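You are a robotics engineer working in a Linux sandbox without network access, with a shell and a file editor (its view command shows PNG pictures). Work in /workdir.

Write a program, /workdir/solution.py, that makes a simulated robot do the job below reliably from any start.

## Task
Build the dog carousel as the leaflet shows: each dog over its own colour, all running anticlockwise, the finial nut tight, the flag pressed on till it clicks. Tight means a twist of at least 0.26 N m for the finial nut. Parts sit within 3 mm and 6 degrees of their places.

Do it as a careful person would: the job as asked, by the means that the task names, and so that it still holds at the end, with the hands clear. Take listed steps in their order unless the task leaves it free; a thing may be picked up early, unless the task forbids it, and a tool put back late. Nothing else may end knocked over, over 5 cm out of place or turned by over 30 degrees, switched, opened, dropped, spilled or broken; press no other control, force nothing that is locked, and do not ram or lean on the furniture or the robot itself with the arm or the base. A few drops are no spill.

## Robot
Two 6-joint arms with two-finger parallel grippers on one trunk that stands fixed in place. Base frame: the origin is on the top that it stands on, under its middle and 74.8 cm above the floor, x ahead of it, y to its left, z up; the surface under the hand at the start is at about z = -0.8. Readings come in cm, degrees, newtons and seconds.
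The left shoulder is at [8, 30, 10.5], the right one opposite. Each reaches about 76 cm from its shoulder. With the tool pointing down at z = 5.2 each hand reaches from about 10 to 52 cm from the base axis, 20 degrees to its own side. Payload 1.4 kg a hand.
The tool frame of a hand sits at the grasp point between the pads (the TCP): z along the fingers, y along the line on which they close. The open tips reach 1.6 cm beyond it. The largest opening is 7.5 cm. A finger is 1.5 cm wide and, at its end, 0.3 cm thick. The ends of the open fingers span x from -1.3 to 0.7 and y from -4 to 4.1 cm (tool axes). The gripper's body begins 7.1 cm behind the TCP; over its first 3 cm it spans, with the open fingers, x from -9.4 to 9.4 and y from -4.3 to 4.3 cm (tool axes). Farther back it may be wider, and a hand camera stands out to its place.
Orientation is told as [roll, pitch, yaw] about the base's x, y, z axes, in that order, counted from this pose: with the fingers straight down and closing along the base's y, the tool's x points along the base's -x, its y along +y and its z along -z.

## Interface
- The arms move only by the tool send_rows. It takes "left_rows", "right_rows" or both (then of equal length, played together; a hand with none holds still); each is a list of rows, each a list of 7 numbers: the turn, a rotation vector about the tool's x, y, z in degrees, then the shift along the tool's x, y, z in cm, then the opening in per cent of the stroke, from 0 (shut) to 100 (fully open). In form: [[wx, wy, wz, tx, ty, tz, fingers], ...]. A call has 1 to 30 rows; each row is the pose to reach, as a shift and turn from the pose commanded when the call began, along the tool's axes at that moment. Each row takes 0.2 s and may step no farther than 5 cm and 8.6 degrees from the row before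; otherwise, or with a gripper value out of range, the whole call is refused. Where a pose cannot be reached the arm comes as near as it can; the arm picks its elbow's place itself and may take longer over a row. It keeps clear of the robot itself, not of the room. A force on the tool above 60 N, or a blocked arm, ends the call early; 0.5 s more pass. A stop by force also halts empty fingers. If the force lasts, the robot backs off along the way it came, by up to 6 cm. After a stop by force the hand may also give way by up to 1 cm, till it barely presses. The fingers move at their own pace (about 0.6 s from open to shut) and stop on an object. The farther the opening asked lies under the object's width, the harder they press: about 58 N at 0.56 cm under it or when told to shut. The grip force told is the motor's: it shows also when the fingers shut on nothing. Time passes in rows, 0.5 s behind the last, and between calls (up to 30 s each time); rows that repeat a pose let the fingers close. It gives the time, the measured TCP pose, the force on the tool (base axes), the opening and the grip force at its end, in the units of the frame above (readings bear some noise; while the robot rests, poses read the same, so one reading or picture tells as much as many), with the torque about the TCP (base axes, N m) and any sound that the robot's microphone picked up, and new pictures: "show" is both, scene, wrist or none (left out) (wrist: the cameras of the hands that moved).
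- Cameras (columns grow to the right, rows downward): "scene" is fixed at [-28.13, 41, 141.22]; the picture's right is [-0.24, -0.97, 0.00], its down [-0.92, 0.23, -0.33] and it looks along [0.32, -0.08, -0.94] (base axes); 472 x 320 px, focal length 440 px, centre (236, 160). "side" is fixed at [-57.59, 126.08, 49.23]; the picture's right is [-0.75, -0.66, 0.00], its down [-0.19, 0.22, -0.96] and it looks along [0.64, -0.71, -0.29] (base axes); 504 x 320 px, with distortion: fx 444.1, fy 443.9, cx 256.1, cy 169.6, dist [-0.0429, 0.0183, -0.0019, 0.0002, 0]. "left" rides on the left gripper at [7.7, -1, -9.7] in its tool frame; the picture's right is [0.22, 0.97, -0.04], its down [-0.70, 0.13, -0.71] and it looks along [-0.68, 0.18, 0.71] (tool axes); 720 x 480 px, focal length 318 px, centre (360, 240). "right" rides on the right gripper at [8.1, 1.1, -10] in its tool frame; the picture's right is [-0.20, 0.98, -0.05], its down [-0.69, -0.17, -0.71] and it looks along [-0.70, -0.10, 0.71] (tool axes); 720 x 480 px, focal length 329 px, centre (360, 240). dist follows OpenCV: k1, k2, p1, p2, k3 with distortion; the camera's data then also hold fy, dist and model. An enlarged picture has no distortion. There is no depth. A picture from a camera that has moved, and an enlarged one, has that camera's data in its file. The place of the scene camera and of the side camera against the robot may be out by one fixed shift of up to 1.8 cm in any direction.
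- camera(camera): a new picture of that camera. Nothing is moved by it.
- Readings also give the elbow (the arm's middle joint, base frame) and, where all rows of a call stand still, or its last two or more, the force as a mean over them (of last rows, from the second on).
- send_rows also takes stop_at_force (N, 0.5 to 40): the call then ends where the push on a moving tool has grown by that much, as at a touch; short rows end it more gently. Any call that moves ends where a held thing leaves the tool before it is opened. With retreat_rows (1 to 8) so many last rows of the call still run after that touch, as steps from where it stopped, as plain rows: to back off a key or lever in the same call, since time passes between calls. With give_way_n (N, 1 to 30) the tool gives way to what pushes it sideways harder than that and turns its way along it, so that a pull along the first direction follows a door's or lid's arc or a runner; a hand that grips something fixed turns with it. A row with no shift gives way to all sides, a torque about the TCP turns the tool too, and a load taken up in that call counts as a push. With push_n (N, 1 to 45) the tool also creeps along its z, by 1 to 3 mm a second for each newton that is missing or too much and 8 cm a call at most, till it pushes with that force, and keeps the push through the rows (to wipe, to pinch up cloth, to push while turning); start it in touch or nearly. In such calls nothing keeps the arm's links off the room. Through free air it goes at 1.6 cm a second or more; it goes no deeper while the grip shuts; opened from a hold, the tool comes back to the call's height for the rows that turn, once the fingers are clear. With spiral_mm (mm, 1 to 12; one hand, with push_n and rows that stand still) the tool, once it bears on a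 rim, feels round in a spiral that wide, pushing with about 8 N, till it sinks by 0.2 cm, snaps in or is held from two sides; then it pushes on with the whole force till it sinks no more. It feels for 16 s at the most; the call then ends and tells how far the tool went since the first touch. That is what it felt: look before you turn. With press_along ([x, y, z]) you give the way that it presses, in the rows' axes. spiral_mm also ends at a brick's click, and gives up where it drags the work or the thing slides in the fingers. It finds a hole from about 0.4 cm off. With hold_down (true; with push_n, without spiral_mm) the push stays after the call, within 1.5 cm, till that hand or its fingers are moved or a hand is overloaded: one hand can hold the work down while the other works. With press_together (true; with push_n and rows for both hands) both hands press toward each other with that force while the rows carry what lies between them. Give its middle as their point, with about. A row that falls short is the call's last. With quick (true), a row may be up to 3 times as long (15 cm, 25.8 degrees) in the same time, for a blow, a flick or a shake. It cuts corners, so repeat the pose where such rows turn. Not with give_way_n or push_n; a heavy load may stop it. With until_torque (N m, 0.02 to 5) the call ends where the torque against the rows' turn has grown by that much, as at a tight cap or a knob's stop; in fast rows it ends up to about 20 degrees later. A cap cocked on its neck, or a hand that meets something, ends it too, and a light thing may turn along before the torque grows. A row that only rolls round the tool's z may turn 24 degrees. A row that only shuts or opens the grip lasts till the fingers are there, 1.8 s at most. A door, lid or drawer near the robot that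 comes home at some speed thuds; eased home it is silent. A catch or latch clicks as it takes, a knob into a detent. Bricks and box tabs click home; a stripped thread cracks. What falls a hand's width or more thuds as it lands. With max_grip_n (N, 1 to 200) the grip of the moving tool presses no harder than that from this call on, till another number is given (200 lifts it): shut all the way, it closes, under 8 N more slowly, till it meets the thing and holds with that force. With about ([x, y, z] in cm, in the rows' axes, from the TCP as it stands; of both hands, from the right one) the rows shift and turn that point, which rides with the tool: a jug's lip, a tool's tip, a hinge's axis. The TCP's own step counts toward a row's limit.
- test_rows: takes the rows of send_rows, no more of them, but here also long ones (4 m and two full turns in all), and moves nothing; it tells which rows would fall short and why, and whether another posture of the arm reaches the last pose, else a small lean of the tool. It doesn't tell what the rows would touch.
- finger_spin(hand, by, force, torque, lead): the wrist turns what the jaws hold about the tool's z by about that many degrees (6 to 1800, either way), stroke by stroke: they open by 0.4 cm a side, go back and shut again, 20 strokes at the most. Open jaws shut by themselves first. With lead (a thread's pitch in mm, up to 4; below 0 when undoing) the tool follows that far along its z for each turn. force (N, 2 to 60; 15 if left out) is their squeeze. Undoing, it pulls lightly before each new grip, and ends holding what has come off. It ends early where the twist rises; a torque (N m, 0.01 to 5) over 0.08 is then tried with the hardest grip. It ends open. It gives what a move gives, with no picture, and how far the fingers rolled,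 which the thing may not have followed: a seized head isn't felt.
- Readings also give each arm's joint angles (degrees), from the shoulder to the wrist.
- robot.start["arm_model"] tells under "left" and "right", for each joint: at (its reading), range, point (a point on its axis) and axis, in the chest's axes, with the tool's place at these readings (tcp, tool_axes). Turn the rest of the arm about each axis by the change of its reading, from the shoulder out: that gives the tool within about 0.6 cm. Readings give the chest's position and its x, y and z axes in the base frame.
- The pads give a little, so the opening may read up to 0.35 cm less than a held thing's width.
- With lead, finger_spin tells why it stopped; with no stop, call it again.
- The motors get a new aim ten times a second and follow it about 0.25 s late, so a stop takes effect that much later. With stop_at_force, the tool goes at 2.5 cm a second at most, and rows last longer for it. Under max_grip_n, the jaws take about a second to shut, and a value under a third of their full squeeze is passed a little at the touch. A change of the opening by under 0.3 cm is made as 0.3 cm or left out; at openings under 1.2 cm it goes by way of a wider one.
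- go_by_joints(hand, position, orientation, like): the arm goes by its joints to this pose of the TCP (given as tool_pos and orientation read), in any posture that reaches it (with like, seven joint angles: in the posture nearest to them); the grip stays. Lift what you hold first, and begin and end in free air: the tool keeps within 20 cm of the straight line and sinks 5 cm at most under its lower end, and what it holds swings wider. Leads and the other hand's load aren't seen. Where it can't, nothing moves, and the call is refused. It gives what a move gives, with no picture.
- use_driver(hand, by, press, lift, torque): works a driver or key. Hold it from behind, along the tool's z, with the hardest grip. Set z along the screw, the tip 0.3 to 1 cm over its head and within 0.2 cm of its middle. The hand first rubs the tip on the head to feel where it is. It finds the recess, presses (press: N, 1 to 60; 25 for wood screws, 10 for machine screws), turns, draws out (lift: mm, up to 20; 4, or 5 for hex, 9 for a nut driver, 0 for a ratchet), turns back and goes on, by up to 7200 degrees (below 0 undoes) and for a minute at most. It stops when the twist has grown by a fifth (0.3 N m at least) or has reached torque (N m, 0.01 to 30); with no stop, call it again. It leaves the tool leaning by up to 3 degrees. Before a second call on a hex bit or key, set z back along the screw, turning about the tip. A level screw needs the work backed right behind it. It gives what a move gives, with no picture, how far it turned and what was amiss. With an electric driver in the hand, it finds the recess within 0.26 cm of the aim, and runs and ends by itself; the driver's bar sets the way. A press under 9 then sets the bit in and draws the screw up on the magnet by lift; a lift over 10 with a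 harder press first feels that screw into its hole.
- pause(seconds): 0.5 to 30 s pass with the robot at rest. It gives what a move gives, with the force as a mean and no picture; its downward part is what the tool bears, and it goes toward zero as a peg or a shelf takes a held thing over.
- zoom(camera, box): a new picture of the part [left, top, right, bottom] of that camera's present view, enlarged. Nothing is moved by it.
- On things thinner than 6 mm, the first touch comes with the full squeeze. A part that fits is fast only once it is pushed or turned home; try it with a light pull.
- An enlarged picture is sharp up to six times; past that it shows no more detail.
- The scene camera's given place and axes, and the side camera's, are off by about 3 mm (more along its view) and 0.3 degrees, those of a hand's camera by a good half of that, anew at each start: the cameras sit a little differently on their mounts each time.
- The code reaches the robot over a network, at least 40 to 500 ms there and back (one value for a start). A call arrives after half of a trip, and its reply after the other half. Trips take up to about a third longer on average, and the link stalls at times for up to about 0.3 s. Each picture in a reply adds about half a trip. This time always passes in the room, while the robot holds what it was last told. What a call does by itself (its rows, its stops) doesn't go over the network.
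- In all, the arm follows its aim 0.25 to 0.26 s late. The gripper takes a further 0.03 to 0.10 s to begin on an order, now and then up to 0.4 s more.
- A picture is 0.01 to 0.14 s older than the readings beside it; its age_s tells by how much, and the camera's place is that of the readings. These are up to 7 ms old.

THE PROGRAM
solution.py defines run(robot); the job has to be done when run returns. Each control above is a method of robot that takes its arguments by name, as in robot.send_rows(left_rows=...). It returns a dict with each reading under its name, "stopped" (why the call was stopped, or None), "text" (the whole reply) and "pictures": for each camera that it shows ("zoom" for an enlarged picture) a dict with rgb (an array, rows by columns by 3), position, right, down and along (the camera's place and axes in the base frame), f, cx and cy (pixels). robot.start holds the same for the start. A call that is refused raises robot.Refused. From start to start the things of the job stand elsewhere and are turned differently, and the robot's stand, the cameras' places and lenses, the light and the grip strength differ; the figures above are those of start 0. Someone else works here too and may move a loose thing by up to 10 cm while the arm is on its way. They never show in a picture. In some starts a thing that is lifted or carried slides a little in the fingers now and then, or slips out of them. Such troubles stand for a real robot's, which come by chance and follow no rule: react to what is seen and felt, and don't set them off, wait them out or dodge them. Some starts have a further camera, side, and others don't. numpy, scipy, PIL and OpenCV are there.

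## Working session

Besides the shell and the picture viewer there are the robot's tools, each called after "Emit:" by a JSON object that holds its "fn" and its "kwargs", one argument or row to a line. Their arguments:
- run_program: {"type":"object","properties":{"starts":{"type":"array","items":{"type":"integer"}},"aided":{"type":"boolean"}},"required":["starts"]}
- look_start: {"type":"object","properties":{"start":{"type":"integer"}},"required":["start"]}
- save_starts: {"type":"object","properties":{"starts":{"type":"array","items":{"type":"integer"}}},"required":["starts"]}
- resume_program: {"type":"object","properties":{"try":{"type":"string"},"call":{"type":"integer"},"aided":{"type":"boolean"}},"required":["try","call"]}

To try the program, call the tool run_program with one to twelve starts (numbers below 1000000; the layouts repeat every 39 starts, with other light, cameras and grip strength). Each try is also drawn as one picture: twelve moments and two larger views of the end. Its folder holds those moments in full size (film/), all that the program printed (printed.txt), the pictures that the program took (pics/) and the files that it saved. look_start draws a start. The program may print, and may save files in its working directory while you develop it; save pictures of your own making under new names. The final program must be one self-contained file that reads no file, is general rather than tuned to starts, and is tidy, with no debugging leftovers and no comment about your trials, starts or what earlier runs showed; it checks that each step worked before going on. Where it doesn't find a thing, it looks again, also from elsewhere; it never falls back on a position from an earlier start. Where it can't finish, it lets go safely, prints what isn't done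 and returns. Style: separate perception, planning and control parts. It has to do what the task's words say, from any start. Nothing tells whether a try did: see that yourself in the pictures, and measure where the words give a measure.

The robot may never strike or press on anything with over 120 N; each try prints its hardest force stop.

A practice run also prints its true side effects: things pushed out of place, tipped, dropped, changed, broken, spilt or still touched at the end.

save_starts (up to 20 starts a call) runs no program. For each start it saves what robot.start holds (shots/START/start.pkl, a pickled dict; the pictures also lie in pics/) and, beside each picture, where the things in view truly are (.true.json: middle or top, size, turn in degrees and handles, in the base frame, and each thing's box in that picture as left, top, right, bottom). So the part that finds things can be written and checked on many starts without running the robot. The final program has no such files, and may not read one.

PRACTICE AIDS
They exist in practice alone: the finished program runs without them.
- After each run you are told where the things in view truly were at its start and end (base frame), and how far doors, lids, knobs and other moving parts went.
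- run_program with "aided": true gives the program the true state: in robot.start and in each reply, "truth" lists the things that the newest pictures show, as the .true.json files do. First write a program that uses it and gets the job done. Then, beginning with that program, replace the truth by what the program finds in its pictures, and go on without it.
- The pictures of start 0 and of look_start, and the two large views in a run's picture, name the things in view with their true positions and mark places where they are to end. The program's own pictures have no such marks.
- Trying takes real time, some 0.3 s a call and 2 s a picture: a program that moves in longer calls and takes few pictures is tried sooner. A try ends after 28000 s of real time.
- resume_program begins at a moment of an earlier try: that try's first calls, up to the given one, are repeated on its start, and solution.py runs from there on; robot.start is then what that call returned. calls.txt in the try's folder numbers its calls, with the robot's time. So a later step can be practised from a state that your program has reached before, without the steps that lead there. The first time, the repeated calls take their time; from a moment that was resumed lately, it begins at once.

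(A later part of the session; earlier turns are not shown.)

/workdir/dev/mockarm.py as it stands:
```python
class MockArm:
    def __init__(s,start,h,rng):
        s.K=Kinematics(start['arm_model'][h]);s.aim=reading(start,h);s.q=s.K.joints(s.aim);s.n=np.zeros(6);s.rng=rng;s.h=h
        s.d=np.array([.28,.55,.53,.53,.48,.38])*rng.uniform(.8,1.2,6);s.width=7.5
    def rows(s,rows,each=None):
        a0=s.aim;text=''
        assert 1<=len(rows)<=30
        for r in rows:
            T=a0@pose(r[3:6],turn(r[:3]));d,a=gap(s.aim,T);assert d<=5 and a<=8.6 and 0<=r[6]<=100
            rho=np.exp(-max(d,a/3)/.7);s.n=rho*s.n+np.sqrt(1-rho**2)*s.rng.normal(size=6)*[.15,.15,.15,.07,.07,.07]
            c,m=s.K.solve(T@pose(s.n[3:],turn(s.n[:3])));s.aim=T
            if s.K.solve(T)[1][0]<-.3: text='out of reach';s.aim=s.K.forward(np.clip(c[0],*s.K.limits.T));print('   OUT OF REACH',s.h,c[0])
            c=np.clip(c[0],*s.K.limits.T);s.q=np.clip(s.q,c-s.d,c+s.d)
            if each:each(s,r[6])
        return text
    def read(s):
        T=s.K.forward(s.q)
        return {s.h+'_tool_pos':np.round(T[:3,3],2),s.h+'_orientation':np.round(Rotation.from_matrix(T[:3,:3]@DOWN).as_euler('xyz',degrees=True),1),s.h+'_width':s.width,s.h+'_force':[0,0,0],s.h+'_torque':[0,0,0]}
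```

```bash
cd /workdir && cat src/c_vision.py; cat exp/dbg.py exp/r4.py
```

```text
# ======================================================================================
# Perception: taking pictures and measuring with them
# ======================================================================================

SEARCH_ORDER = ("deck", "ceiling", "roof", "column", "rack", "foot", *DOGS, "nut", "flag", "pole")
ARM_ERROR = np.array([0.3, 0.3, 0.3, 0.2, 0.2, 0.2])
GRIP_PLAY = np.array([1.0, 2.0, 1.0, 0.12, 0.08, 0.12])
SEAT_PLAY = {"pole": [1.5, 1.5, 0, 0.04, 0.04, 0.1], "flag": [3, 3, 10, 0.04, 0.04, 0.2],
             **dict.fromkeys(DOGS, [2, 2, 6, 0.12, 0.12, 0.2])}
SNUG = [0.3, 0.3, 0, 0.03, 0.03, 0.2]
SEEN = 0.33  # a thing counts as seen with this share of its edges


class Calibration:
    """Kalman filter for what an arm's readings leave out: joint offsets, base shift, camera shift, survey scale."""

    def __init__(self, arm, pivot, scale_spread):
        self.arm, self.pivot, self.state = arm, pivot, np.zeros(13)
        self.covariance = np.diag([1, 1, 1, 4, 3, 4.5, 1.5, 1.5, 1, 0.17, 0.17, 0.17, scale_spread]) ** 2

    def _tool(self, state, joints):
        tool = shifted(self.arm.nominal.forward(joints + state[:6]) @ pose(state[9:12]), state[6:9])
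        return shifted(tool, state[12] * (tool[:3, 3] - self.pivot))

    def expected(self, joints):
        """The tool pose that the hand camera should tell, and its derivative by the state."""
        tool = self._tool(self.state, joints)
        return tool, np.stack([twist(self._tool(self.state + e, joints), tool) * 1e3 for e in np.eye(13) / 1e3], 1)

    def doubt(self, slope):
        return slope @ self.covariance @ slope.T + np.diag(ARM_ERROR ** 2)

    def update(self, joints, seen, information):
        tool, slope = self.expected(joints)
        gain = self.covariance @ slope.T @ np.linalg.inv(self.doubt(slope) + np.linalg.inv(information + 1e-3 * np.eye(6)))
        self.state = self.state + gain @ twist(seen, tool)
        self.covariance = self.covariance - gain @ slope @ self.covariance
        self.arm.kinematics.offsets = self.state[:6]
        self.arm.kinematics.base = self.arm.nominal.base + self.state[6:9]


class Eyes:
    def __init__(self, robot, world, arms):
        self.robot, self.world, self.arms = robot, world, arms
        self.cameras = robot.start["pictures"]
        scene = self.cameras["scene"]
        self.overhead = Picture.told(scene)
        self.palettes = {"scene": Palette.from_whites(scene["rgb"]), **{arm.name: Palette() for arm in arms}}
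        self.table_colours = {arm.name: np.zeros((0, 3)) for arm in arms}
        self.album = []

    def scene(self, earlier=None):
        """A sharp picture from the scene camera and the mask of what the arms hide; earlier fills that in."""
        whole = self.robot.camera(camera="scene")["pictures"]["scene"]
        height, width = np.array(whole["rgb"].shape[:2]) / 3
        tiles = [self._zoom("scene", [x * width, y * height, (x + 1) * width, (y + 1) * height])
                 for x in range(3) for y in range(3)]
        picture = Picture(stitched(whole, tiles, 3), self.palettes["scene"], self.overhead)
        hidden = covered(picture, np.vstack([arm.spheres() for arm in self.arms]) + [0, 0, 0, 2.5])
        if earlier:
            other, other_hidden = earlier
            both, fill = ~hidden & ~other_hidden, hidden & ~other_hidden
            picture.rgb[fill] = other.rgb[fill] * np.median((picture.rgb[both] + 1) / (other.rgb[both] + 1), 0)
            hidden &= other_hidden
        return picture, hidden

    def hand(self, arm, around=None):
        """A picture from a hand camera, enlarged to show just the given points."""
        tool = arm.where()
        if around is None:
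            data = self.robot.camera(camera=arm.name)["pictures"][arm.name]
        else:
            data = self._enlarged(arm.name, tool @ arm.lens, around)
        screen = np.vstack([other.spheres() for other in self.arms]) + [0, 0, 0, 0.2]
        return Picture(data, self.palettes[arm.name], tool @ arm.lens, [Link(tool[:3, 3], ARM_ERROR)], screen)

    def glance(self, parts):
        """A picture from the scene camera, enlarged to show just these things."""
        data = self._enlarged("scene", self.overhead, self.world.outline(*parts))
        screen = np.vstack([arm.spheres() for arm in self.arms]) + [0, 0, 0, 1.5]
        link = Link(parts[0].where()[:3, 3], [0.1, 0.1, 0.1, 0.15, 0.15, 0])
        return Picture(data, self.palettes["scene"], self.overhead, [link], screen)

    def _enlarged(self, camera, frame, points):
        whole, local = self.cameras[camera], place(inverse(frame), points)
        centre = np.array([whole["cx"], whole["cy"]], float)
        flat = np.clip(whole["f"] * local[:, :2] / np.maximum(local[:, 2:], 0.1) / centre, -1, 1)
        half = np.clip(np.ptp(flat, axis=0).max() / 2 + 0.03, 1 / 6, 0.99)
        middle = 1 + np.clip((flat.min(0) + flat.max(0)) / 2, half - 1, 1 - half)
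        return self._zoom(camera, [*(middle - half) * centre, *(middle + half) * centre])

    def _zoom(self, camera, box):
        return self.robot.zoom(camera=camera, box=[float(v) for v in box])["pictures"]["zoom"]

    def figures(self, links):
        """Figures of all known parts. links maps parts and arms to their links; what they move is fitted."""
        return {part: Figure(part.kind, part.where(), self.world.scale, links.get(part.parent, []) + links.get(part, []),
                             part in links or part.parent in links)
                for part in self.world.all() if part.known()}

    def lay_out(self, picture, hidden):
        """Finds the deck, the table's colour, the leaflets, the loose parts and what else lies about."""
        world = self.world
        deck = Search(picture, world.table, (5, -40), (65, 85), hidden).deck(world.scale, 0.03)
        if deck is None:
            return False
        world.deck.put(deck.now())
        world.resize(deck.size())
        middle = deck.now()[:3, 3]
        before = middle + [r * heading(a) for r in range(9, 24, 2) for a in range(90, 271, 6)]
        colours = picture.sample(picture.project(before)[0][None])[0]
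        picture.palette.table = np.median(colours[np.argsort(hue_of(colours)[1])[len(colours) // 4:]], 0)
        search = self.search(picture, hidden)
        world.fixtures = search.leaflets(middle)
        self.find(search)
        world.clutter = [search.clutter()]
        world.area = cv2.convexHull(np.float32([part.where()[:2, 3] + 4 * heading(a)[:2]
                                                for part in world.things() for a in range(0, 360, 45)]))[:, 0]
        return True

    def search(self, picture, hidden=None):
        middle = self.world.deck.where()[:2, 3] if self.world.area is None else self.world.area.mean(0)
        if hidden is None:
            hidden = covered(picture, np.vstack([arm.spheres() for arm in self.arms]))
        search = Search(picture, self.world.table, middle - [55, 60], middle + [35, 60], hidden)
        search.walls = self.world.fixtures
        return search

    def find(self, search):
        """Looks for the things whose places are unknown: on the table, and on the deck if they were over it."""
        world = self.world
        search.take(self.figures({}).values())
        for part in [part for kind in SEARCH_ORDER for part in world.all(kind) if part.frame is None]:
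            if part is world.deck:
                figure = self._find_deck(search)
            elif part is world.rack:
                figure = search.rack(world.scale, np.array([pole.frame[:3, 3] for pole in world.on(part)]) / world.scale)
            else:
                fell = part.last is not None and part.last[2, 3] > world.table + DECK_TOP
                levels = world.table + world.scale * np.array([0, DECK_TOP][:1 + fell])
                figure = next(filter(None, (search.part(part.kind, world.scale, level, part.mistaken, part.last)
                                            for level in levels)), None)
            if figure:
                part.put(figure.now())
                search.take(f for f in self.figures({part: []}).values() if f.fitted)

    def _find_deck(self, search):
        world = self.world
        lids = world.built("roof") or world.built("ceiling")
        if not lids:
            return search.deck(world.scale, 0)
        lid = search.part(lids[0].kind, world.scale, world.table + lids[0].frame[2, 3])
        return lid and Figure("deck", pose([*lid.now()[:2, 3], world.table], world.deck.last[:3, :3]), world.scale)

    def check(self, picture, parts):
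        """Forgets the places of those things that a picture should show but does not. Tells whether all are there."""
        gone = False
        for part in parts:
            figures = self.figures({part: [sliding(part.kind, part.where(), self.world.scale, 2, 0.2)]}).values()
            fit = Fit([picture], list(figures))
            fit.set_state(0 * fit.state())
            fit.refine((4, 2.5))
            if sum(figure.expected for figure in figures) > 25 and support_of(figures) < 0.6 * SEEN:
                part.lose()
                gone = True
        return not gone

    def calibrate(self, calibration):
        """Takes one look with a hand camera at the known things, and learns from it where the hand truly is."""
        arm = calibration.arm
        tool, slope = calibration.expected(arm.joints)
        picture = self.hand(arm)
        picture.frame, picture.links = tool @ arm.lens, [Link(tool[:3, 3], np.linalg.cholesky(1.5 * calibration.doubt(slope)))]
        self._balance(arm, picture)
        figures = list(self.figures({part: [] for part in self.world.on(None) if part is not self.world.rack}).values())
        Fit([picture], figures).explore(5, 1500).refine((10, 6, 4))
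        tool, loose = moved(tool, picture.links), 10 * ARM_ERROR
        picture.rest([Link(tool[:3, 3], loose)])
        fit = Fit([picture], figures).refine((4, 3, 2.5))
        if sum(figure.found for figure in figures) < 80 or support_of(figures) < 0.5:
            return False
        calibration.update(arm.joints, moved(tool, picture.links), fit.information / np.outer(loose, loose))
        picture.rest([])
        self.album.append(picture)
        return True

    def _balance(self, arm, picture):
        """Sets a hand camera's colour balance so that the table looks as it does to the scene camera."""
        clutter, table = self.world.clutter[0], self.palettes["scene"].table
        pixels, depth = picture.project(clutter.plan.point(np.argwhere(clutter.apart > 3)[::7], self.world.table))
        raw = picture.sample(pixels[None])[0][picture.shows(pixels) & (depth > 3)] / picture.palette.gain
        raw = raw[(raw.max(1) > 0.55 * picture.level) & (raw.max(1) < 250)]
        seen = self.table_colours[arm.name] = np.vstack([self.table_colours[arm.name], raw / raw.sum(1, keepdims=True)])
        if len(seen) > 20:
            palette = self.palettes[arm.name] = Palette(table / np.median(seen, 0), table)
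            picture.rgb, picture.palette = picture.rgb * palette.gain / picture.palette.gain, palette

    def adopt(self, calibration):
        """Takes over the camera shift and the true scale that a calibration has found."""
        factor, pivot = 1 / (1 + calibration.state[12]), calibration.pivot

        def true(frame):
            return shifted(frame, (factor - 1) * (frame[:3, 3] - pivot))

        calibration.arm.lens = shifted(calibration.arm.lens, calibration.state[9:12])
        self.overhead = true(self.overhead)
        self.world.resize(self.world.scale * factor)
        for item in self.album + [part for part in self.world.on(None) if part.known()]:
            item.frame = true(item.frame)

    def review(self):
        """Makes the loose parts' poses exact with the pictures of the calibration, which show them from many sides."""
        for part in self.world.on(None):
            views = [(p, *p.project(part.where()[:3, 3])) for p in self.album if part.known()]
            near = sorted((view for view in views if view[0].shows(view[1], 25) and view[2] > 5), key=lambda v: v[2])
            if near:
                self.identify(part, [view[0] for view in near[:5]])
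        self.album = []

    def identify(self, part, pictures):
        """Settles from near views whether a thing on the table is the part, and how it lies."""
        frame, scale = part.where(), self.world.scale
        guesses = self._headings(part)
        support = self._refit(part, guesses, pictures, 0.25)
        if part in self.world.parts and (support < 0.55 or frame[2, 2] < 0.95):
            spot = pictures[0].project(place(frame, middle_of(part.kind) * scale))[0]
            level = place(frame, outline_points(part.kind, 0.1) * scale)[:, 2].min()
            guesses = [part.where()] + [g for _, g in self.search(pictures[0]).guesses(part.kind, scale, [spot], level)[:4]]
            support = self._refit(part, guesses, pictures, 0.25)
        part.sure = support > SEEN

    def locate(self, part, pictures, doubt=0.4):
        """The pose of a part in terms of the arm that took the first picture, or None if it is not where it was."""
        base = part.parent or part
        if self._refit(base, [base.where()], pictures, doubt) < SEEN:
            base.lose()
            return None
        if part.parent and not self.inspect(part, pictures):
            return None
        return inverse(pictures[0].links[0].motion()) @ part.where()

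    def inspect(self, part, pictures, guesses=()):
        """Measures how a part sits on the deck or in the rack. Tells whether it was seen."""
        def links(frame):
            return {part.parent: [], part: [Link(frame[:3, 3], SEAT_PLAY.get(part.kind, SNUG))]}

        support, figures = self._fit(part, [part.where(), *guesses], pictures, links, 1)
        if support > SEEN:
            part.put(figures[part].now(), part.parent)
        return support > SEEN

    def measure(self, part, pictures, doubt):
        """Fits the held part and the deck together. Gives the motion from there to the arm's terms, or None."""
        world, arm, carrier = self.world, part.parent, self.world.carrier(part.kind)

        def links(_):
            return {carrier: [Link(carrier.where()[:3, 3], SEAT_PLAY["pole"])], arm: pictures[0].links,
                    world.deck: [sliding("deck", world.deck.where(), world.scale, 1.5 * doubt, 0.15 * doubt)],
                    part: [Link.along(arm.where() @ pose(PAD), doubt * GRIP_PLAY)]}

        support, figures = self._fit(part, self._headings(part)[:1 + (doubt > 1)], pictures, links, 3)
        if min(support, figures[world.deck].support()) < SEEN:
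            return None
        to_arm = inverse(pictures[0].links[0].motion())
        part.put(to_arm @ figures[part].now(), arm)
        for thing in (world.deck, carrier):
            thing.put(figures[thing].now(), thing.parent)
        return to_arm

    def _headings(self, part):
        """The part's pose, and for a dog also the pose with head and tail exchanged."""
        middle = middle_of(part.kind) * self.world.scale
        return [part.where()] + [part.where() @ turned_about(np.eye(4), middle, 180 * UP)] * (part.kind in DOGS)

    def _refit(self, part, guesses, pictures, doubt):
        """Fits a thing on the table anew. Gives the share of its edges that were found."""
        def links(frame):
            angle = 50 * doubt / max(SHAPES[part.kind][0][0].bound, 2.5)
            return {part: [sliding(part.kind, frame, self.world.scale, angle, doubt)]}

        support, figures = self._fit(part, guesses, pictures, links, 3)
        if support > SEEN:
            part.put(figures[part].now())
        return support

    def _fit(self, part, guesses, pictures, links, rounds):
        """Fits a part from several guesses of its pose. Gives the support and the figures of the best fit."""
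        results, frame = [], part.frame
        for guess in guesses:
            part.put(guess, part.parent)
            figures = self.figures(links(guess))
            fit = Fit(pictures, list(figures.values()))
            fit.set_state(0 * fit.state())
            fit.explore(rounds, 500).refine()
            support = support_of([figures[thing] for thing in [part] + self.world.on(part)])
            results.append((support - 0.05 * bool(results), figures, fit, fit.state()))
        support, figures, fit, state = max(results, key=lambda result: result[0])
        fit.set_state(state)
        part.frame = frame
        return support, figures


import sys, pickle, time, io, base64, zlib, traceback, os
np.set_printoptions(precision=2, suppress=True, linewidth=220)
G = globals()
OUT = G.get("OUT", "")


class Tap:
    def __init__(s, robot, n=0):
        s.r, s.n, s.start, s.Refused, s.log, s.t0, s.c0 = robot, n, robot.start, robot.Refused, [], time.time(), time.process_time()
        s.f = open(OUT + "log.txt", "w", 1); s.g = open(OUT + "moves.txt", "w", 1)

    def __getattr__(s, name):
        def call(**kw):
            r = getattr(s.r, name)(**kw); s.n += 1
            s.log.append((s.n, name, kw, {k: v for k, v in r.items() if k not in ("pictures", "scene", "left", "right", "side", "zoom")}))
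            extra = [l for l in r["text"].split("\n") if l and not l.startswith(("left_", "right_", "chest", "time_s")) and "f, cx and cy" not in l and "joints allow" not in l]
            if extra and name not in ("camera", "zoom"): say("  >", name, " | ".join(extra)[:300])
            return r
        return call


def say(*a):
    print(f"[{TAP.n} {time.time() - TAP.t0:.0f}s c{time.process_time() - TAP.c0:.0f}]", *a, file=TAP.f)


class Pk(pickle.Pickler):
    def persistent_id(s, o):
        if isinstance(o, Tap): return "TAP"
        if isinstance(o, type) and G.get(o.__name__) is o and o.__module__ == Tap.__module__: return o.__name__


class Up(pickle.Unpickler):
    def persistent_load(s, k): return G[k]


def dump(o, name):
    b = io.BytesIO(); Pk(b).dump(o); open(OUT + name, "wb").write(zlib.compress(b.getvalue(), 1))


def undump(b): return Up(io.BytesIO(zlib.decompress(b))).load()


def overlay(p, figs, text=""):
    im = np.ascontiguousarray(np.clip(p.rgb[..., ::-1] * 150 / p.level, 0, 255).astype(np.uint8))
    if any(f.fitted for f in figs):
        e = Edges(p, figs)
        if len(e.owner):
            u = p.project(e.points())[0]; m, st = e.search(u, 5)
            for a, b, c in zip(u, m, st):
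                cv2.circle(im, tuple(np.round(a * 16).astype(int).tolist()), 16, (0, 255, 0) if abs(b) < 1.8 and c > .2 else (0, 0, 255) if c > .2 else (255, 0, 255), -1, cv2.LINE_AA, 4)
    cv2.putText(im, text, (4, 18), 0, .6, (0, 255, 255), 2)
    return im


def hook(cls, name, before=None, after=None):
    cls = G.get(cls); f = getattr(cls, name, None)
    if f is None: return
    def g(s, *a, **k):
        m = before(s, *a, **k) if before else None
        r = f(s, *a, **k)
        if after: after(s, m, r, *a, **k)
        return r
    setattr(cls, name, g)


LAST = {}
hook("Fit", "refine", after=lambda s, m, r, *a: LAST.update(fit=s))


def shot(tag):
    fit = LAST["fit"]
    for k, p in enumerate(fit.pictures[:3]):
        cv2.imwrite(f"{OUT}o{TAP.n:04d}_{tag}_{k}.jpg", overlay(p, fit.figures, f"{TAP.n} {tag}"), [1, 88])


def sup(f): return f"{f.found}/{f.expected}"
def at(F): return f"{F[:3, 3]}y{bearing(F[:3, 0]):.0f}" + (f"t{angle_between(F[:3, 2], UP):.1f}" if F[2, 2] < .99999 else "")
def snap(tag): return lambda s, *a, **k: dump((BUILDER, a, k), f"s{TAP.n:04d}_{tag}.pk")
def mv(m): return "None" if m is None else f"{m.arm.name} w{m.width:.1f} lean{angle_between(m.tool[:3, 2], -UP):.0f} q{m.arm.kinematics.joints(m.tool).round()} drop{m.drop:.1f} c{m.cost:.1f} {'' if m.final else 'RELAY ' + at(m.target)}"


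def _lay(s, m, r, p, hidden):
    say("layout", r, f"scale {s.world.scale:.3f}", "missing", [q.kind for q in s.world.all() if q.frame is None], "deck", at(s.world.deck.where()) if r else "")
    cv2.imwrite(f"{OUT}o{TAP.n:04d}_layout.jpg", overlay(p, list(s.figures({None: []}).values())))
hook("Eyes", "lay_out", after=_lay)
def _cal(s, m, r, c):
    F = LAST["fit"].figures; say("look", c.arm.name, r, sum(f.found for f in F), f"{support_of(F):.2f}", c.arm.joints.round(), c.state[:12], f"{100 * c.state[12]:.2f}%"); shot("cal")
hook("Eyes", "calibrate", after=_cal)
def _fit(s, m, r, part, guesses, ps, *a):
    F = r[1]; who = sys._getframe(2).f_code.co_name; own = [F[p] for p in [part] + s.world.on(part)]
    msg = f"  {who} {part.kind} {r[0]:.2f} n{sum(f.expected for f in own)} g{len(guesses)} p{len(ps)} d{twist(F[part].now(), moved(part.where(), ps[0].links if who == 'measure' else []))}"
    if who == "measure": msg += f" deck {sup(F[s.world.deck])}{twist(F[s.world.deck].now(), s.world.deck.frame)[2:5]}" + (f" pole {sup(F[s.world.carrier(part.kind)])}" if part.kind in DOGS else "")
    if who == "inspect" and part.parent is s.world.deck: msg += f" seat{twist(F[part].now(), s.world.seat(part))[[2, 5]]}"
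    elif ps[0].links: msg += f" hand{ps[0].links[0].value()[3:6]}"
    say(msg); LAST["fit"] = Fit(ps, list(F.values())); shot(who.strip("_")[:3] + "_" + part.kind)
hook("Eyes", "_fit", after=_fit)
hook("Builder", "aim", snap("aim"))
hook("Builder", "sight", snap("sight"))
def _adv(s, part):
    say("== ADVANCE", part.kind, "held" if part.holder() else part.parent.kind if part.parent else ""); dump(s, f"k{TAP.n:04d}_{part.kind}.pk")
    if G.get("STOP") and STOP(s, part): raise KeyboardInterrupt
hook("Builder", "advance", _adv)
hook("Builder", "choose", lambda s, part, move: say("plan", part.kind, at(part.where()), mv(move)))
hook("Part", "lose", lambda s: say("!! LOSE", s.kind, sys._getframe(2).f_code.co_name, "sure" if s.sure else ""))
hook("Eyes", "find", lambda s, search: [p for p in s.world.all() if p.frame is None], lambda s, m, r, search: say("  find", *[f"{p.kind} {at(p.where()) if p.known() else None}" for p in m]))
hook("Arm", "press", after=lambda s, m, r, tools, forces, **k: say(f"  press {np.ravel(forces)[-1]:.0f} F{s.force} T{s.torque} err{twist(s.where(), tools[-1])[2:]}", r or ""))
hook("Arm", "shut", after=lambda s, m, r, *a: say("  shut", s.width, s.reply.get(s.name + "_grip_force")))
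hook("Arm", "lower", lambda s, *a: TAP.n, lambda s, m, r, *a: say(f"  lower {TAP.n - m} calls, short {r:.2f} F{s.force}"))
hook("Mover", "watcher", after=lambda s, m, r, arm, point, *a: say("  watcher", r and (r.joints.round(), (r.where() @ r.lens)[:3, 3] - point)))
hook("Trouble", "__init__", lambda s, *a: say("!! TROUBLE", *a))
hook("Arm", "line", lambda s, tool, *a, **k: LAST.update(line=tool), lambda *a, **k: LAST.update(line=None))
def _send(s, m, r, aims, **k):
    T = LAST.get("line")
    print(TAP.n, s.name[0], len(aims), "at", s.where()[:3, 3], "trail", twist(s.aim, s.reading)[3:], "err", twist(s.where(), T) if T is not None else "", "F", s.force, "T", s.torque, "w", s.width, file=TAP.g)
hook("Arm", "send", after=_send)
hook("Builder", "__init__", lambda s, robot: G.update(BUILDER=s))

plain_run = run


def go_on(B):
    try: B.build()
    except Trouble as t: print("Giving up", t)
    B.retire(); print([p.name for p in B.world.parts if not p.done])


def run(robot):
    global TAP, BUILDER
    TAP = Tap(robot, G.get("RESUME_AT", 0))
    try:
        if "RESUME" in G:
            BUILDER = undump(base64.b64decode(RESUME)); G.get("resumed", go_on)(BUILDER)
        else:
            G.get("main", plain_run)(TAP)
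    except KeyboardInterrupt: pass
    except Exception:
        say(traceback.format_exc()); print(traceback.format_exc()[-400:])
    finally:
        say("END"); dump(BUILDER, f"k{TAP.n:04d}_end.pk"); pickle.dump(TAP.log, open(OUT + "calls.pkl", "wb"))
        print(f"calls {TAP.n} wall {time.time() - TAP.t0:.0f} cpu {time.process_time() - TAP.c0:.0f}")
def resumed(B):
    W = B.world; W.unsettled = False; B.scout = Scout(W, B.eyes, B.mover); B.move = None
    B.eyes.cameras = CAMS
    for a in B.arms: a.clicks = 0
    for p in W.all():
        p.socket, p.sure, p.done, p.mistaken, p.failures = p.slot, True, p.parent is W.deck, [], []
    W.all("nut")[0].sure = False
    go_on(B)
CAMS = {'scene': {'f': 276.1, 'cx': 236.0, 'cy': 160.0}, 'right': {'f': 328.2, 'cx': 360.0, 'cy': 240.0}, 'left': {'f': 387.0, 'cx': 360.0, 'cy': 240.0}, 'side': {'f': 420.2, 'cx': 242.1, 'cy': 156.4}}
```

```bash
cd /workdir && cat src/b_shapes.py; cat dev/build.py dev/ed.py; nproc; free -g
```

```text
# ======================================================================================
# Perception: what the parts look like (sizes at scale 1; the kit's own scale is measured)
# ======================================================================================

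DOGS = ("red", "orange", "yellow", "green", "blue", "purple")
PAINTS = {  # hue, its tolerance, saturation
    "red": (2, 14, 0.67), "orange": (23, 13, 0.73), "yellow": (49, 13, 0.73), "green": (131, 28, 0.43),
    "blue": (-138, 20, 0.62), "purple": (-96, 20, 0.5), "gold": (43, 14, 0.6), "teal": (-175, 22, 0.55),
    "pink": (-19, 22, 0.39), "wood": (36, 16, 0.38), "wine": (-5, 22, 0.6), "cream": (48, 0, 0.15),
    "white": (0, 0, 0.05), "steel": (0, 0, 0.05), "dark": (0, 0, 0), "stripes": (0, 0, 0),
    "gilt": (43, 14, 0.6),
}
PAINT = {name: index for index, name in enumerate(PAINTS)}
NOTHING = -1

DECK_RADIUS, DECK_TOP, RING, SPOT, SOCKET = 7.5, 2.17, 5.7, 1.2, 0.36
MAST_RADIUS, STUD_RADIUS, STUD_BOTTOM, MAST_TOP, BORE = 0.4, 0.29, 18.2, 19.3, 0.43
FOOT_RADIUS, FOOT_HEIGHT = 2.49, 0.95
COLUMN_RADIUS, COLUMN_HEIGHT = 1.7, 9.57
POLE_RADIUS, POLE_LENGTH, POLE_SEAT, BEAD_RADIUS, BEAD_BOTTOM, BEAD_TOP = 0.35, 11.8, 0.5, 0.59, 3.0, 3.95
RACK_PITCH, RACK_HALF, RACK_TOP = 3.8, (5.2, 3.3), 2.0
CEILING_RADIUS, CEILING_SEAT, CEILING_TOP, KNOB_RADIUS, KNOB_TOP = 7.5, 1.0, 1.5, 1.48, 3.19
ROOF_RADIUS, HUB_RADIUS, HUB_BOTTOM, HUB_TOP = 6.97, 1.29, 3.4, 4.92
NUT_RADIUS, NUT_SIDE, NUT_SHOULDER, PEG_RADIUS, NUT_TOP = 1.38, 1.37, 1.68, 0.29, 2.6
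CAP_RADIUS, CAP_HEIGHT, STAFF_RADIUS, FLAG_TOP = 0.79, 1.3, 0.13, 4.2
PENNANT = [(0.12, 2.8), (2.4, 3.45), (0.12, 4.1)]
DOG_HALF, DOG_BELLY, DOG_BACK, DOG_HOLE = 0.6, 0.85, 2.03, 0.37
DOG_OUTLINE = [(-1.77, 0), (-1.1, 0), (-1.1, 0.15), (-1.2, 0.33), (-1.14, 0.78), (-1.05, 0.85), (0.89, 0.85),
               (1.02, 0), (1.67, 0), (1.67, 0.15), (1.49, 0.32), (1.4, 1.0), (1.55, 1.2), (1.6, 1.45), (1.55, 1.72),
               (1.75, 2.08), (1.94, 2.16), (2.37, 2.07), (2.55, 2.15), (2.61, 2.33), (2.52, 2.53), (2.17, 2.65),
               (1.92, 2.92), (1.62, 3.0), (1.32, 2.9), (1.09, 2.62), (0.79, 2.04), (-1.23, 2.02), (-1.58, 1.9),
               (-1.83, 2.1), (-2.03, 2.62), (-2.15, 2.67), (-2.27, 2.55), (-2.06, 1.95), (-1.76, 1.6),
               (-1.76, 1.3), (-1.63, 1.03)]


class Lathe:
    """A turned surface: (radius, height, paint of the band that starts here), outside on the right."""

    def __init__(self, profile):
        self.r, self.z = (np.array([p[k] for p in profile], float) for k in (0, 1))
        self.paint = np.array([PAINT[p[2]] for p in profile[:-1]])
        self.middle = UP * (self.z.min() + self.z.max()) / 2
        self.bound = np.hypot(self.r, self.z - self.middle[2]).max() + 0.01

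    def hit(self, eye, rays):
        """Distance along each ray to the surface, and the paint there."""
        r0, z0, dr, dz = self.r[:-1], self.z[:-1], np.diff(self.r), np.diff(self.z)
        flat = dz == 0
        slope = dr / np.where(flat, 1.0, dz)
        x, y, z = (rays[:, k, None] for k in range(3))
        at_eye = r0 + slope * (eye[2] - z0)
        a = x * x + y * y - (slope * z) ** 2
        b = eye[0] * x + eye[1] * y - at_eye * slope * z
        c = eye[0] ** 2 + eye[1] ** 2 - at_eye ** 2
        with np.errstate(invalid="ignore", divide="ignore"):
            t = (z0 - eye[2]) / z
            share = (np.hypot(eye[0] + t * x, eye[1] + t * y) - r0) / dr
            best = np.where(flat & (share >= 0) & (share <= 1) & (t > 0), t, np.inf)
            root = np.sqrt(b * b - a * c)
            for t in ((-b - root) / a, (-b + root) / a):
                share = (eye[2] + t * z - z0) / dz
                best = np.where(~flat & (share >= 0) & (share <= 1) & (t > 0) & (t < best), t, best)
        return best.min(1), self.paint[best.argmin(1)]

    def edges(self, eye, step):
        """Points and tangents on the rims and on the outline seen from eye."""
        points, tangents = [], []
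        for r, z in zip(self.r, self.z):
            if r > 0:
                a = np.linspace(0, 2 * math.pi, max(int(2 * math.pi * r / step), 6), endpoint=False) + z
                points.append(np.stack([r * np.cos(a), r * np.sin(a), 0 * a + z], 1))
                tangents.append(np.stack([-np.sin(a), np.cos(a), 0 * a], 1))
        away, towards = math.hypot(eye[0], eye[1]), math.atan2(eye[1], eye[0])
        for r, z, dr, dz in zip(self.r, self.z, np.diff(self.r), np.diff(self.z)):
            cosine = (r + dr / dz * (eye[2] - z)) / max(away, 1e-6) if dz > 0 else 2.0
            count = int(round(math.hypot(dr, dz) / step + 0.3))
            if abs(cosine) < 1 and count:
                share = (np.arange(count)[:, None] + 0.5) / count
                for a in (towards - math.acos(cosine), towards + math.acos(cosine)):
                    along = np.array([dr * math.cos(a), dr * math.sin(a), dz])
                    points.append([r * math.cos(a), r * math.sin(a), z] + share * along)
                    tangents.append(unit(along) + 0 * share)
        return np.vstack(points), np.vstack(tangents)


class Plate:
    """A flat figure in the x-z plane, thick along y."""

    GRID = 60.0

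    def __init__(self, outline, half, paint):
        self.outline, self.half, self.paint = np.array(outline, float), half, PAINT[paint]
        self.corner = self.outline.min(0) - 0.1
        self.middle = np.insert((self.outline.min(0) + self.outline.max(0)) / 2, 1, 0.0)
        self.bound = norm([*np.ptp(self.outline, axis=0) / 2, half]) + 0.01
        cells = (self.outline - self.corner) * self.GRID
        self.inside = np.zeros(tuple((cells.max(0) + 6).astype(int)[::-1]), np.uint8)
        cv2.fillPoly(self.inside, [np.round(cells - 0.5).astype(np.int32)], 1)

    def hit(self, eye, rays):
        low = np.array([self.corner[0], -self.half, self.corner[1]])
        high = np.array([self.outline[:, 0].max(), self.half, self.outline[:, 1].max()])
        safe = np.where(np.abs(rays) < 1e-9, 1e-9, rays)
        first, last = (low - eye) / safe, (high - eye) / safe
        enter, leave = np.minimum(first, last).max(1), np.maximum(first, last).min(1)
        depth = np.full(len(rays), np.inf)
        through = np.flatnonzero((enter < leave) & (enter > 0))
        t = enter[through, None] + (leave - enter)[through, None] * np.linspace(0, 1, 40)
        x, z = (((eye[k] + t * rays[through, k, None] - low[k]) * self.GRID).astype(int) for k in (0, 2))
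        depth[through] = np.where(self.inside[z, x] > 0, t, np.inf).min(1)
        return depth, np.full(len(rays), self.paint)

    def edges(self, eye, step):
        closed = np.vstack([self.outline, self.outline[:1]])
        sides = np.diff(closed, axis=0)
        run = np.concatenate([[0], np.cumsum(np.linalg.norm(sides, axis=1))])
        at = np.arange(step / 2, run[-1], step)
        flat = np.stack([np.interp(at, run, closed[:, 0]), 0 * at, np.interp(at, run, closed[:, 1])], 1)
        along = np.insert(unit(sides)[np.searchsorted(run, at) - 1], 1, 0.0, axis=1)
        points, tangents = [flat + [0, self.half, 0], flat - [0, self.half, 0]], [along, along]
        sight = self.outline - eye[[0, 2]]
        facing = sides[:, 0] * sight[:, 1] - sides[:, 1] * sight[:, 0] > 0
        count = int(2 * self.half / step + 0.5)
        for x, z in self.outline[facing != np.roll(facing, 1)] if count else []:
            points.append([[x, self.half * ((2 * k + 1) / count - 1), z] for k in range(count)])
            tangents.append([[0, 1, 0]] * count)
        return np.vstack(points), np.vstack(tangents)


def banded(radius, heights, paints):
    return [(radius, z, paint) for z, paint in zip(heights, itertools.cycle(paints))]


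def make_shapes():
    """For each kind of part, its surfaces and their offsets in the part's own frame."""
    bands = [z + k for z in np.arange(4.58, 11.0, 1.2) for k in (0, 0.48)]
    bodies = {
        "deck": [(DECK_RADIUS, 0, "wine"), (DECK_RADIUS, DECK_TOP, "cream"), (0, DECK_TOP)],
        "mast": [(MAST_RADIUS, DECK_TOP, "wood"), (MAST_RADIUS, STUD_BOTTOM - 0.1, "wood"),
                 (STUD_RADIUS, STUD_BOTTOM, "steel"), (STUD_RADIUS, MAST_TOP - 0.1, "steel"),
                 (0.2, MAST_TOP, "steel"), (0, MAST_TOP)],
        "foot": [(BORE, 0, "gold"), (FOOT_RADIUS, 0, "gold"), (FOOT_RADIUS, FOOT_HEIGHT, "gilt"),
                 (0.52, FOOT_HEIGHT, "gold"), (BORE, FOOT_HEIGHT - 0.1, "gold"), (BORE, 0)],
        "column": [(0, 0, "teal")] + banded(COLUMN_RADIUS, [0, 0.55, 1.1, 8.45, 9.0], ("teal", "gold"))
        + [(COLUMN_RADIUS, COLUMN_HEIGHT, "teal"), (BORE, COLUMN_HEIGHT, "dark"), (0, COLUMN_HEIGHT)],
        "pole": [(0, 0, "white"), (0.2, 0, "white"), (POLE_RADIUS, 0.25, "white"), (POLE_RADIUS, 1.98, "gold"),
                 (POLE_RADIUS, 2.46, "white"), (POLE_RADIUS, BEAD_BOTTOM, "gold"),
                 (BEAD_RADIUS, BEAD_BOTTOM + 0.3, "gold"), (BEAD_RADIUS, BEAD_TOP, "gold"),
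                 (POLE_RADIUS, BEAD_TOP, "white")] + banded(POLE_RADIUS, bands, ("gold", "white"))
        + [(POLE_RADIUS, POLE_LENGTH - 0.25, "white"), (0.2, POLE_LENGTH, "white"), (0, POLE_LENGTH)],
        "ceiling": [(0, 0, "pink"), (CEILING_RADIUS, 0, "pink"), (CEILING_RADIUS, CEILING_TOP, "pink"),
                    (KNOB_RADIUS, CEILING_TOP, "gold"), (KNOB_RADIUS, KNOB_TOP, "gilt"), (BORE, KNOB_TOP, "dark"),
                    (0, KNOB_TOP)],
        "roof": [(0, 0, "stripes"), (ROOF_RADIUS, 0, "stripes"), (ROOF_RADIUS, 0.15, "stripes"),
                 (HUB_RADIUS, HUB_BOTTOM, "gold"), (HUB_RADIUS, HUB_TOP, "gilt"), (BORE, HUB_TOP, "dark"),
                 (0, HUB_TOP)],
        "nut": [(0, 0, "gold"), (NUT_RADIUS, 0, "gold"), (NUT_RADIUS, NUT_SIDE, "gilt"),
                (PEG_RADIUS, NUT_SHOULDER, "gold"), (PEG_RADIUS, NUT_TOP - 0.15, "gold"), (0.18, NUT_TOP, "gold"),
                (0, NUT_TOP)],
        "flag": [(0, 0, "blue"), (CAP_RADIUS, 0, "blue"), (CAP_RADIUS, CAP_HEIGHT, "blue"),
                 (STAFF_RADIUS, CAP_HEIGHT, "gold"), (STAFF_RADIUS, FLAG_TOP, "gold"), (0, FLAG_TOP)],
    }
    origin = np.zeros(3)
    shapes = {kind: [(Lathe(profile), origin)] for kind, profile in bodies.items()}
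    shapes["deck"] += shapes.pop("mast")
    shapes["flag"].append((Plate(PENNANT, 0.02, "blue"), origin))
    long, wide = RACK_HALF
    shapes["rack"] = [(Plate([(-long, 0), (long, 0), (long, RACK_TOP), (-long, RACK_TOP)], wide, "wood"), origin)]
    hole = Plate([(x * DOG_HOLE, DOG_BACK + z) for x, z in ((-1, -0.04), (1, -0.04), (1, 0.03), (-1, 0.03))],
                 DOG_HOLE, "dark")
    for k, colour in enumerate(DOGS):
        spot = Lathe([(SPOT, 0.01, colour), (SOCKET, 0.01, "dark"), (0, 0.01)])
        shapes["deck"].append((spot, RING * heading(60 * k) + DECK_TOP * UP))
        shapes[colour] = [(Plate(DOG_OUTLINE, DOG_HALF, colour), origin), (hole, origin)]
    return shapes


SHAPES = make_shapes()
MAIN_PAINT = {"foot": "gold", "column": "teal", "pole": "white", "ceiling": "pink", "roof": "red", "nut": "gold",
              "flag": "blue", **{colour: colour for colour in DOGS}}
RACK_HOLES = np.array([[x * RACK_PITCH, y * RACK_PITCH, POLE_SEAT] for x in (-1, 0, 1) for y in (-0.5, 0.5)])


@functools.cache
def outline_points(kind, step=0.5):
    return np.vstack([surface.edges(1e3 * UP, step)[0] + offset for surface, offset in SHAPES[kind]])


def middle_of(kind):
    return UP * 0.4 * FLAG_TOP if kind == "flag" else SHAPES[kind][0][0].middle


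@functools.cache
def rests(kind):
    """The poses in which a part can lie, its middle over the origin; the usual ones come first."""
    upright = (0, 0, -1)
    downs = {"column": [upright, (1, 0, 0)], "pole": [(1, 0, 0.033)], "nut": [upright, (1, 0, 0), (0.76, 0, 0.65)],
             "flag": [(0.34, 0.94, 0), (0.34, -0.94, 0), upright],
             **dict.fromkeys(DOGS, [upright, (0, 1, 0), (0, -1, 0), (-0.087, 0, 1)])}
    out = []
    for down in unit(downs.get(kind, [upright])):
        axis = np.cross(down, -UP)
        frame = pose(rotation=turn(unit(axis) * angle_between(down, -UP))) @ pose(-middle_of(kind))
        out.append(shifted(frame, -UP * place(frame, outline_points(kind, 0.1))[:, 2].min()))
    return out


def scaled(frame, scale):
    return pose(frame[:3, 3] * scale, frame[:3, :3])


def is_round(kind, frame):
    """Whether a part looks the same however it is turned on the table."""
    return kind not in DOGS + ("flag", "deck", "rack") and abs(frame[2, 2]) > 0.95
"""build.py [--final] [--resume file.pk] [extra.py ...]"""
import sys,glob,base64,re
a=sys.argv[1:];s=''.join(open(f).read() for f in sorted(glob.glob('/workdir/src/*.py')))
if a[:1]!=['--final']:
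    s+=open('/workdir/exp/dbg.py').read()
    if a[:1]==['--resume']:
        n=int(re.search(r'/[ks](\d+)_',a[1])[1]);s+=f"\nRESUME_AT={n}\nRESUME={base64.b64encode(open(a[1],'rb').read())!r}\n";a=a[2:];print('resume at',n)
    for f in a:s+='\n\n'+open(f).read()
compile(s,'solution.py','exec');open('/workdir/solution.py','w').write(s)
def edit(f,*pairs):
    s=open(f).read()
    for a,b in zip(pairs[::2],pairs[1::2]):
        assert s.count(a)==1,(f,a,s.count(a))
        s=s.replace(a,b)
    open(f,'w').write(s)
def between(f,a,b,new):
    s=open(f).read();assert s.count(a)==1,(a,s.count(a));i=s.index(a);j=s.index(b,i+1) if b else len(s)
    open(f,'w').write(s[:i]+new+s[j:])
2
               total        used        free      shared  buff/cache   available
Mem:               3           0           3           0           0           3
Swap:              0           0           0
```

```bash
cd /workdir && export OMP_NUM_THREADS=1 && (timeout 560 python3 dev/mock.py 0 > /tmp/m0.txt 2>&1 & timeout 560 python3 dev/mock.py 3 > /tmp/m3.txt 2>&1; wait); tail -5 /tmp/m0.txt /tmp/m3.txt; grep -n "!!\|Traceback\|Error" m/0/log.txt m/3/log.txt | head -40; cat dev/mock.py
```

```text
m/0/log.txt:39:[101 30s c29] Traceback (most recent call last):
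m/0/log.txt:65:TypeError: <lambda>() got an unexpected keyword argument 'shunned'
m/3/log.txt:303:[1024 186s c185] Traceback (most recent call last):
m/3/log.txt:340:TypeError: <lambda>() got an unexpected keyword argument 'shunned'
exec(open('/workdir/dev/lib.py').read().replace("exec(open('/workdir/exp/base.py').read().replace('def run(','def xrun('))","import pickle,time;DOWN=POINTING_DOWN"));exec(open('/workdir/dev/mockarm.py').read())
import colorsys,shutil
COL=np.array([np.array(colorsys.hsv_to_rgb(h%360/360,s,{'dark':.1,'gilt':.85,'wine':.45,'white':.95,'steel':.7,'cream':.85}.get(n,.7)))*255 for n,(h,t,s) in PAINTS.items()]+[[125,112,66]]);COL[PAINT['stripes']]=COL[0]
class Mock:
    class Refused(Exception):pass
    def __init__(s,n,seed=0):
        s.rng=rng=np.random.default_rng(seed);st=pickle.load(open(f'/workdir/shots/{n}/start.pkl','rb'));s.st=st
        L=pickle.load(open(f'/workdir/dev/sv{n}.pkl','rb'));s.k=L[0][2];s.z=L[0][1][2,3];s.F=[Figure(k,F,s.k) for k,F,_ in L];s.deck=s.F[0]
        s.A={h:MockArm(st,h,rng) for h in('left','right')};s.hits={}
        for h,a in s.A.items():
            a.T=Kinematics(st['arm_model'][h]);a.T.offsets=rng.normal(size=6)*[.7,.7,.7,3,2,3];a.lens=inverse(reading(st,h))@Picture.told(st['pictures'][h])
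            a.true_lens=a.lens@pose(rng.normal(size=3)*.1,turn(rng.normal(size=3)*.1));a.body=Body(a.T,a.lens[:3,3]);a.body.hand=hand_spheres(a.lens[:3,3]);a.held=None
        s.scene=shifted(Picture.told(st['pictures']['scene']),[.7,-.8,-1]);s.start={**st,**s.reply(),'pictures':{c:s.render(c) for c in('scene','left','right')}}
    def reply(s,text='',stopped=None):return {**s.A['left'].read(),**s.A['right'].read(),'stopped':stopped,'text':text}
    def render(s,c,box=None):
        d=dict(s.st['pictures'][c]);H,W=d['rgb'].shape[:2]
        if box is not None:k=W/(box[2]-box[0]);assert box[0]>=-1e-6 and box[1]>=-1e-6 and box[2]<=W+1e-6 and box[3]<=H+1e-6;d.update(f=d['f']*k,cx=(d['cx']-box[0])*k,cy=(d['cy']-box[1])*k)
        F=s.scene if c=='scene' else s.A[c].T.forward(s.A[c].q)@s.A[c].true_lens;p=Picture(d,Palette(),F);eye=F[:3,3]
        rays=p.rays(np.stack(np.meshgrid(np.arange(W),np.arange(H)),-1));dep=np.full((H,W),np.inf);im=np.zeros((H,W,3),np.float32)+COL[-1]
        g=eye+rays*(s.z-eye[2])/np.minimum(rays[...,2:],-1e-3);D=s.__dict__.setdefault('d0',s.deck.frame[:3,3]);im[(g[...,0]>D[0]+20)&(np.abs(g[...,1]-D[1])<19)]=225
        for f in s.F:
            u,z=p.project(place(f.frame,outline_points(f.kind)*s.k))
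            if z.max()<1:continue
            lo,hi=np.clip([u.min(0)-3,u.max(0)+4],0,[W,H]).astype(int);w=np.s_[lo[1]:hi[1],lo[0]:hi[0]]
            if (hi<=lo).any():continue
            t,pa,_=cast([f],eye,rays[w].reshape(-1,3));t=t.reshape(dep[w].shape);m=t<dep[w];dep[w][m]=t[m];im[w][m]=COL[pa.reshape(m.shape)[m]]
        for a in s.A.values():
            (C,),R=a.body.spheres(a.q,a.width);u,z=p.project(C);dd=np.full((H,W),1e9,np.float32)
            for i in np.argsort(-z):
                if z[i]>R[i]+2.5:cv2.circle(dd,tuple(int(v) for v in u[i]),int(R[i]*p.f/z[i]),float(z[i]),-1)
            im[(dd<dep)&(dd<1e8)]=35
        d['rgb']=np.uint8(np.clip(cv2.GaussianBlur(im,(0,0),.8)+2*s.rng.standard_normal(im.shape,np.float32),0,255));return d
    def camera(s,camera):return {'text':'','stopped':None,'pictures':{camera:s.render(camera)}}
    def zoom(s,camera,box):return {'text':'','stopped':None,'pictures':{'zoom':s.render(camera,box)}}
    def step(s,a,o):
        T=a.T.forward(a.q);want=o*.075
        if a.held:
            a.held.frame=T@a.hold
            if want>a.width+.25:s.fall(a.held);a.held=None
        elif want<a.width and o==0:
            for f in s.F:
                for ax,pt,w,_ in PINCHES.get(f.kind,[]):
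                    e=place(inverse(T)@f.frame,np.array(pt)*s.k)-PAD
                    if not a.held and abs(e[1])<(a.width-w*s.k)/2 and norm(e[[0,2]])<.9 and abs(T[:3,1]@f.frame[:3,2])<.4 and(f.kind not in DOGS or abs(T[:3,1]@f.frame[:3,ax])>.9):
                        a.held=f;a.hold=shifted(inverse(T)@f.frame,[0,-e[1],0]);a.width=w*s.k-.1;say('  ## grasp',f.kind,e)
        if not a.held:a.width=want
        (C,),R=a.body.spheres(a.q,a.width);S=np.c_[C,R]
        if (C[:,2]-R).min()<s.z-.15:say('  ## HIT table',(C[:,2]-R).min()-s.z)
        for f in s.F:
            if f is not a.held and np.linalg.norm(C-f.frame[:3,3],axis=1).min()<25:
                d=min((b.distance(C)-R).min() for b in blocks_of(f.kind,f.frame,s.k))
                if d<-.03 and TAP.n>s.hits.get(f.kind,-9)+5:s.hits[f.kind]=TAP.n;say('  ## HIT',f.kind,f'{d:.2f}')
    def fall(s,f):
        D=s.deck.frame;seats=[D@spin(60*k)@pose([RING*s.k,0,0])@spin(90) for k in range(6)] if f.kind in DOGS+('pole',) else [D]
        S=min(seats,key=lambda S:norm((S-f.frame)[:2,3]));e=norm((S-f.frame)[:2,3]);h=f.frame[2,3]-s.z-LEVELS[f.kind][0]*s.k if f.kind in LEVELS else 0
        say('  ## release',f.kind,f'off {e:.2f} high {h:.2f} tilt {angle_between(f.frame[:3,2],UP):.1f} yaw {wrap(bearing(f.frame[:3,0])-bearing(S[:3,0])):.1f}')
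        if e<.35 and f.kind in LEVELS:f.frame=pose([*S[:2,3],s.z+LEVELS[f.kind][0]*s.k],levelled(f.frame,0)[:3,:3])
        else:f.frame=levelled(f.frame,s.z)
    def send_rows(s,left_rows=None,right_rows=None,**k):
        return s.reply(''.join(s.A[h].rows(r,s.step) for h,r in(('left',left_rows),('right',right_rows)) if r))
if __name__=='__main__':
    n=int(sys.argv[1]);OUT=f'/workdir/m/{n}/';shutil.rmtree(OUT,True);os.makedirs(OUT)
    exec(compile(open('/workdir/exp/dbg.py').read(),'/workdir/exp/dbg.py','exec'))
    for f in sys.argv[2:]:exec(compile(open(f).read(),f,'exec'))
    run(Mock(n))tail: option used in invalid context -- 5
```

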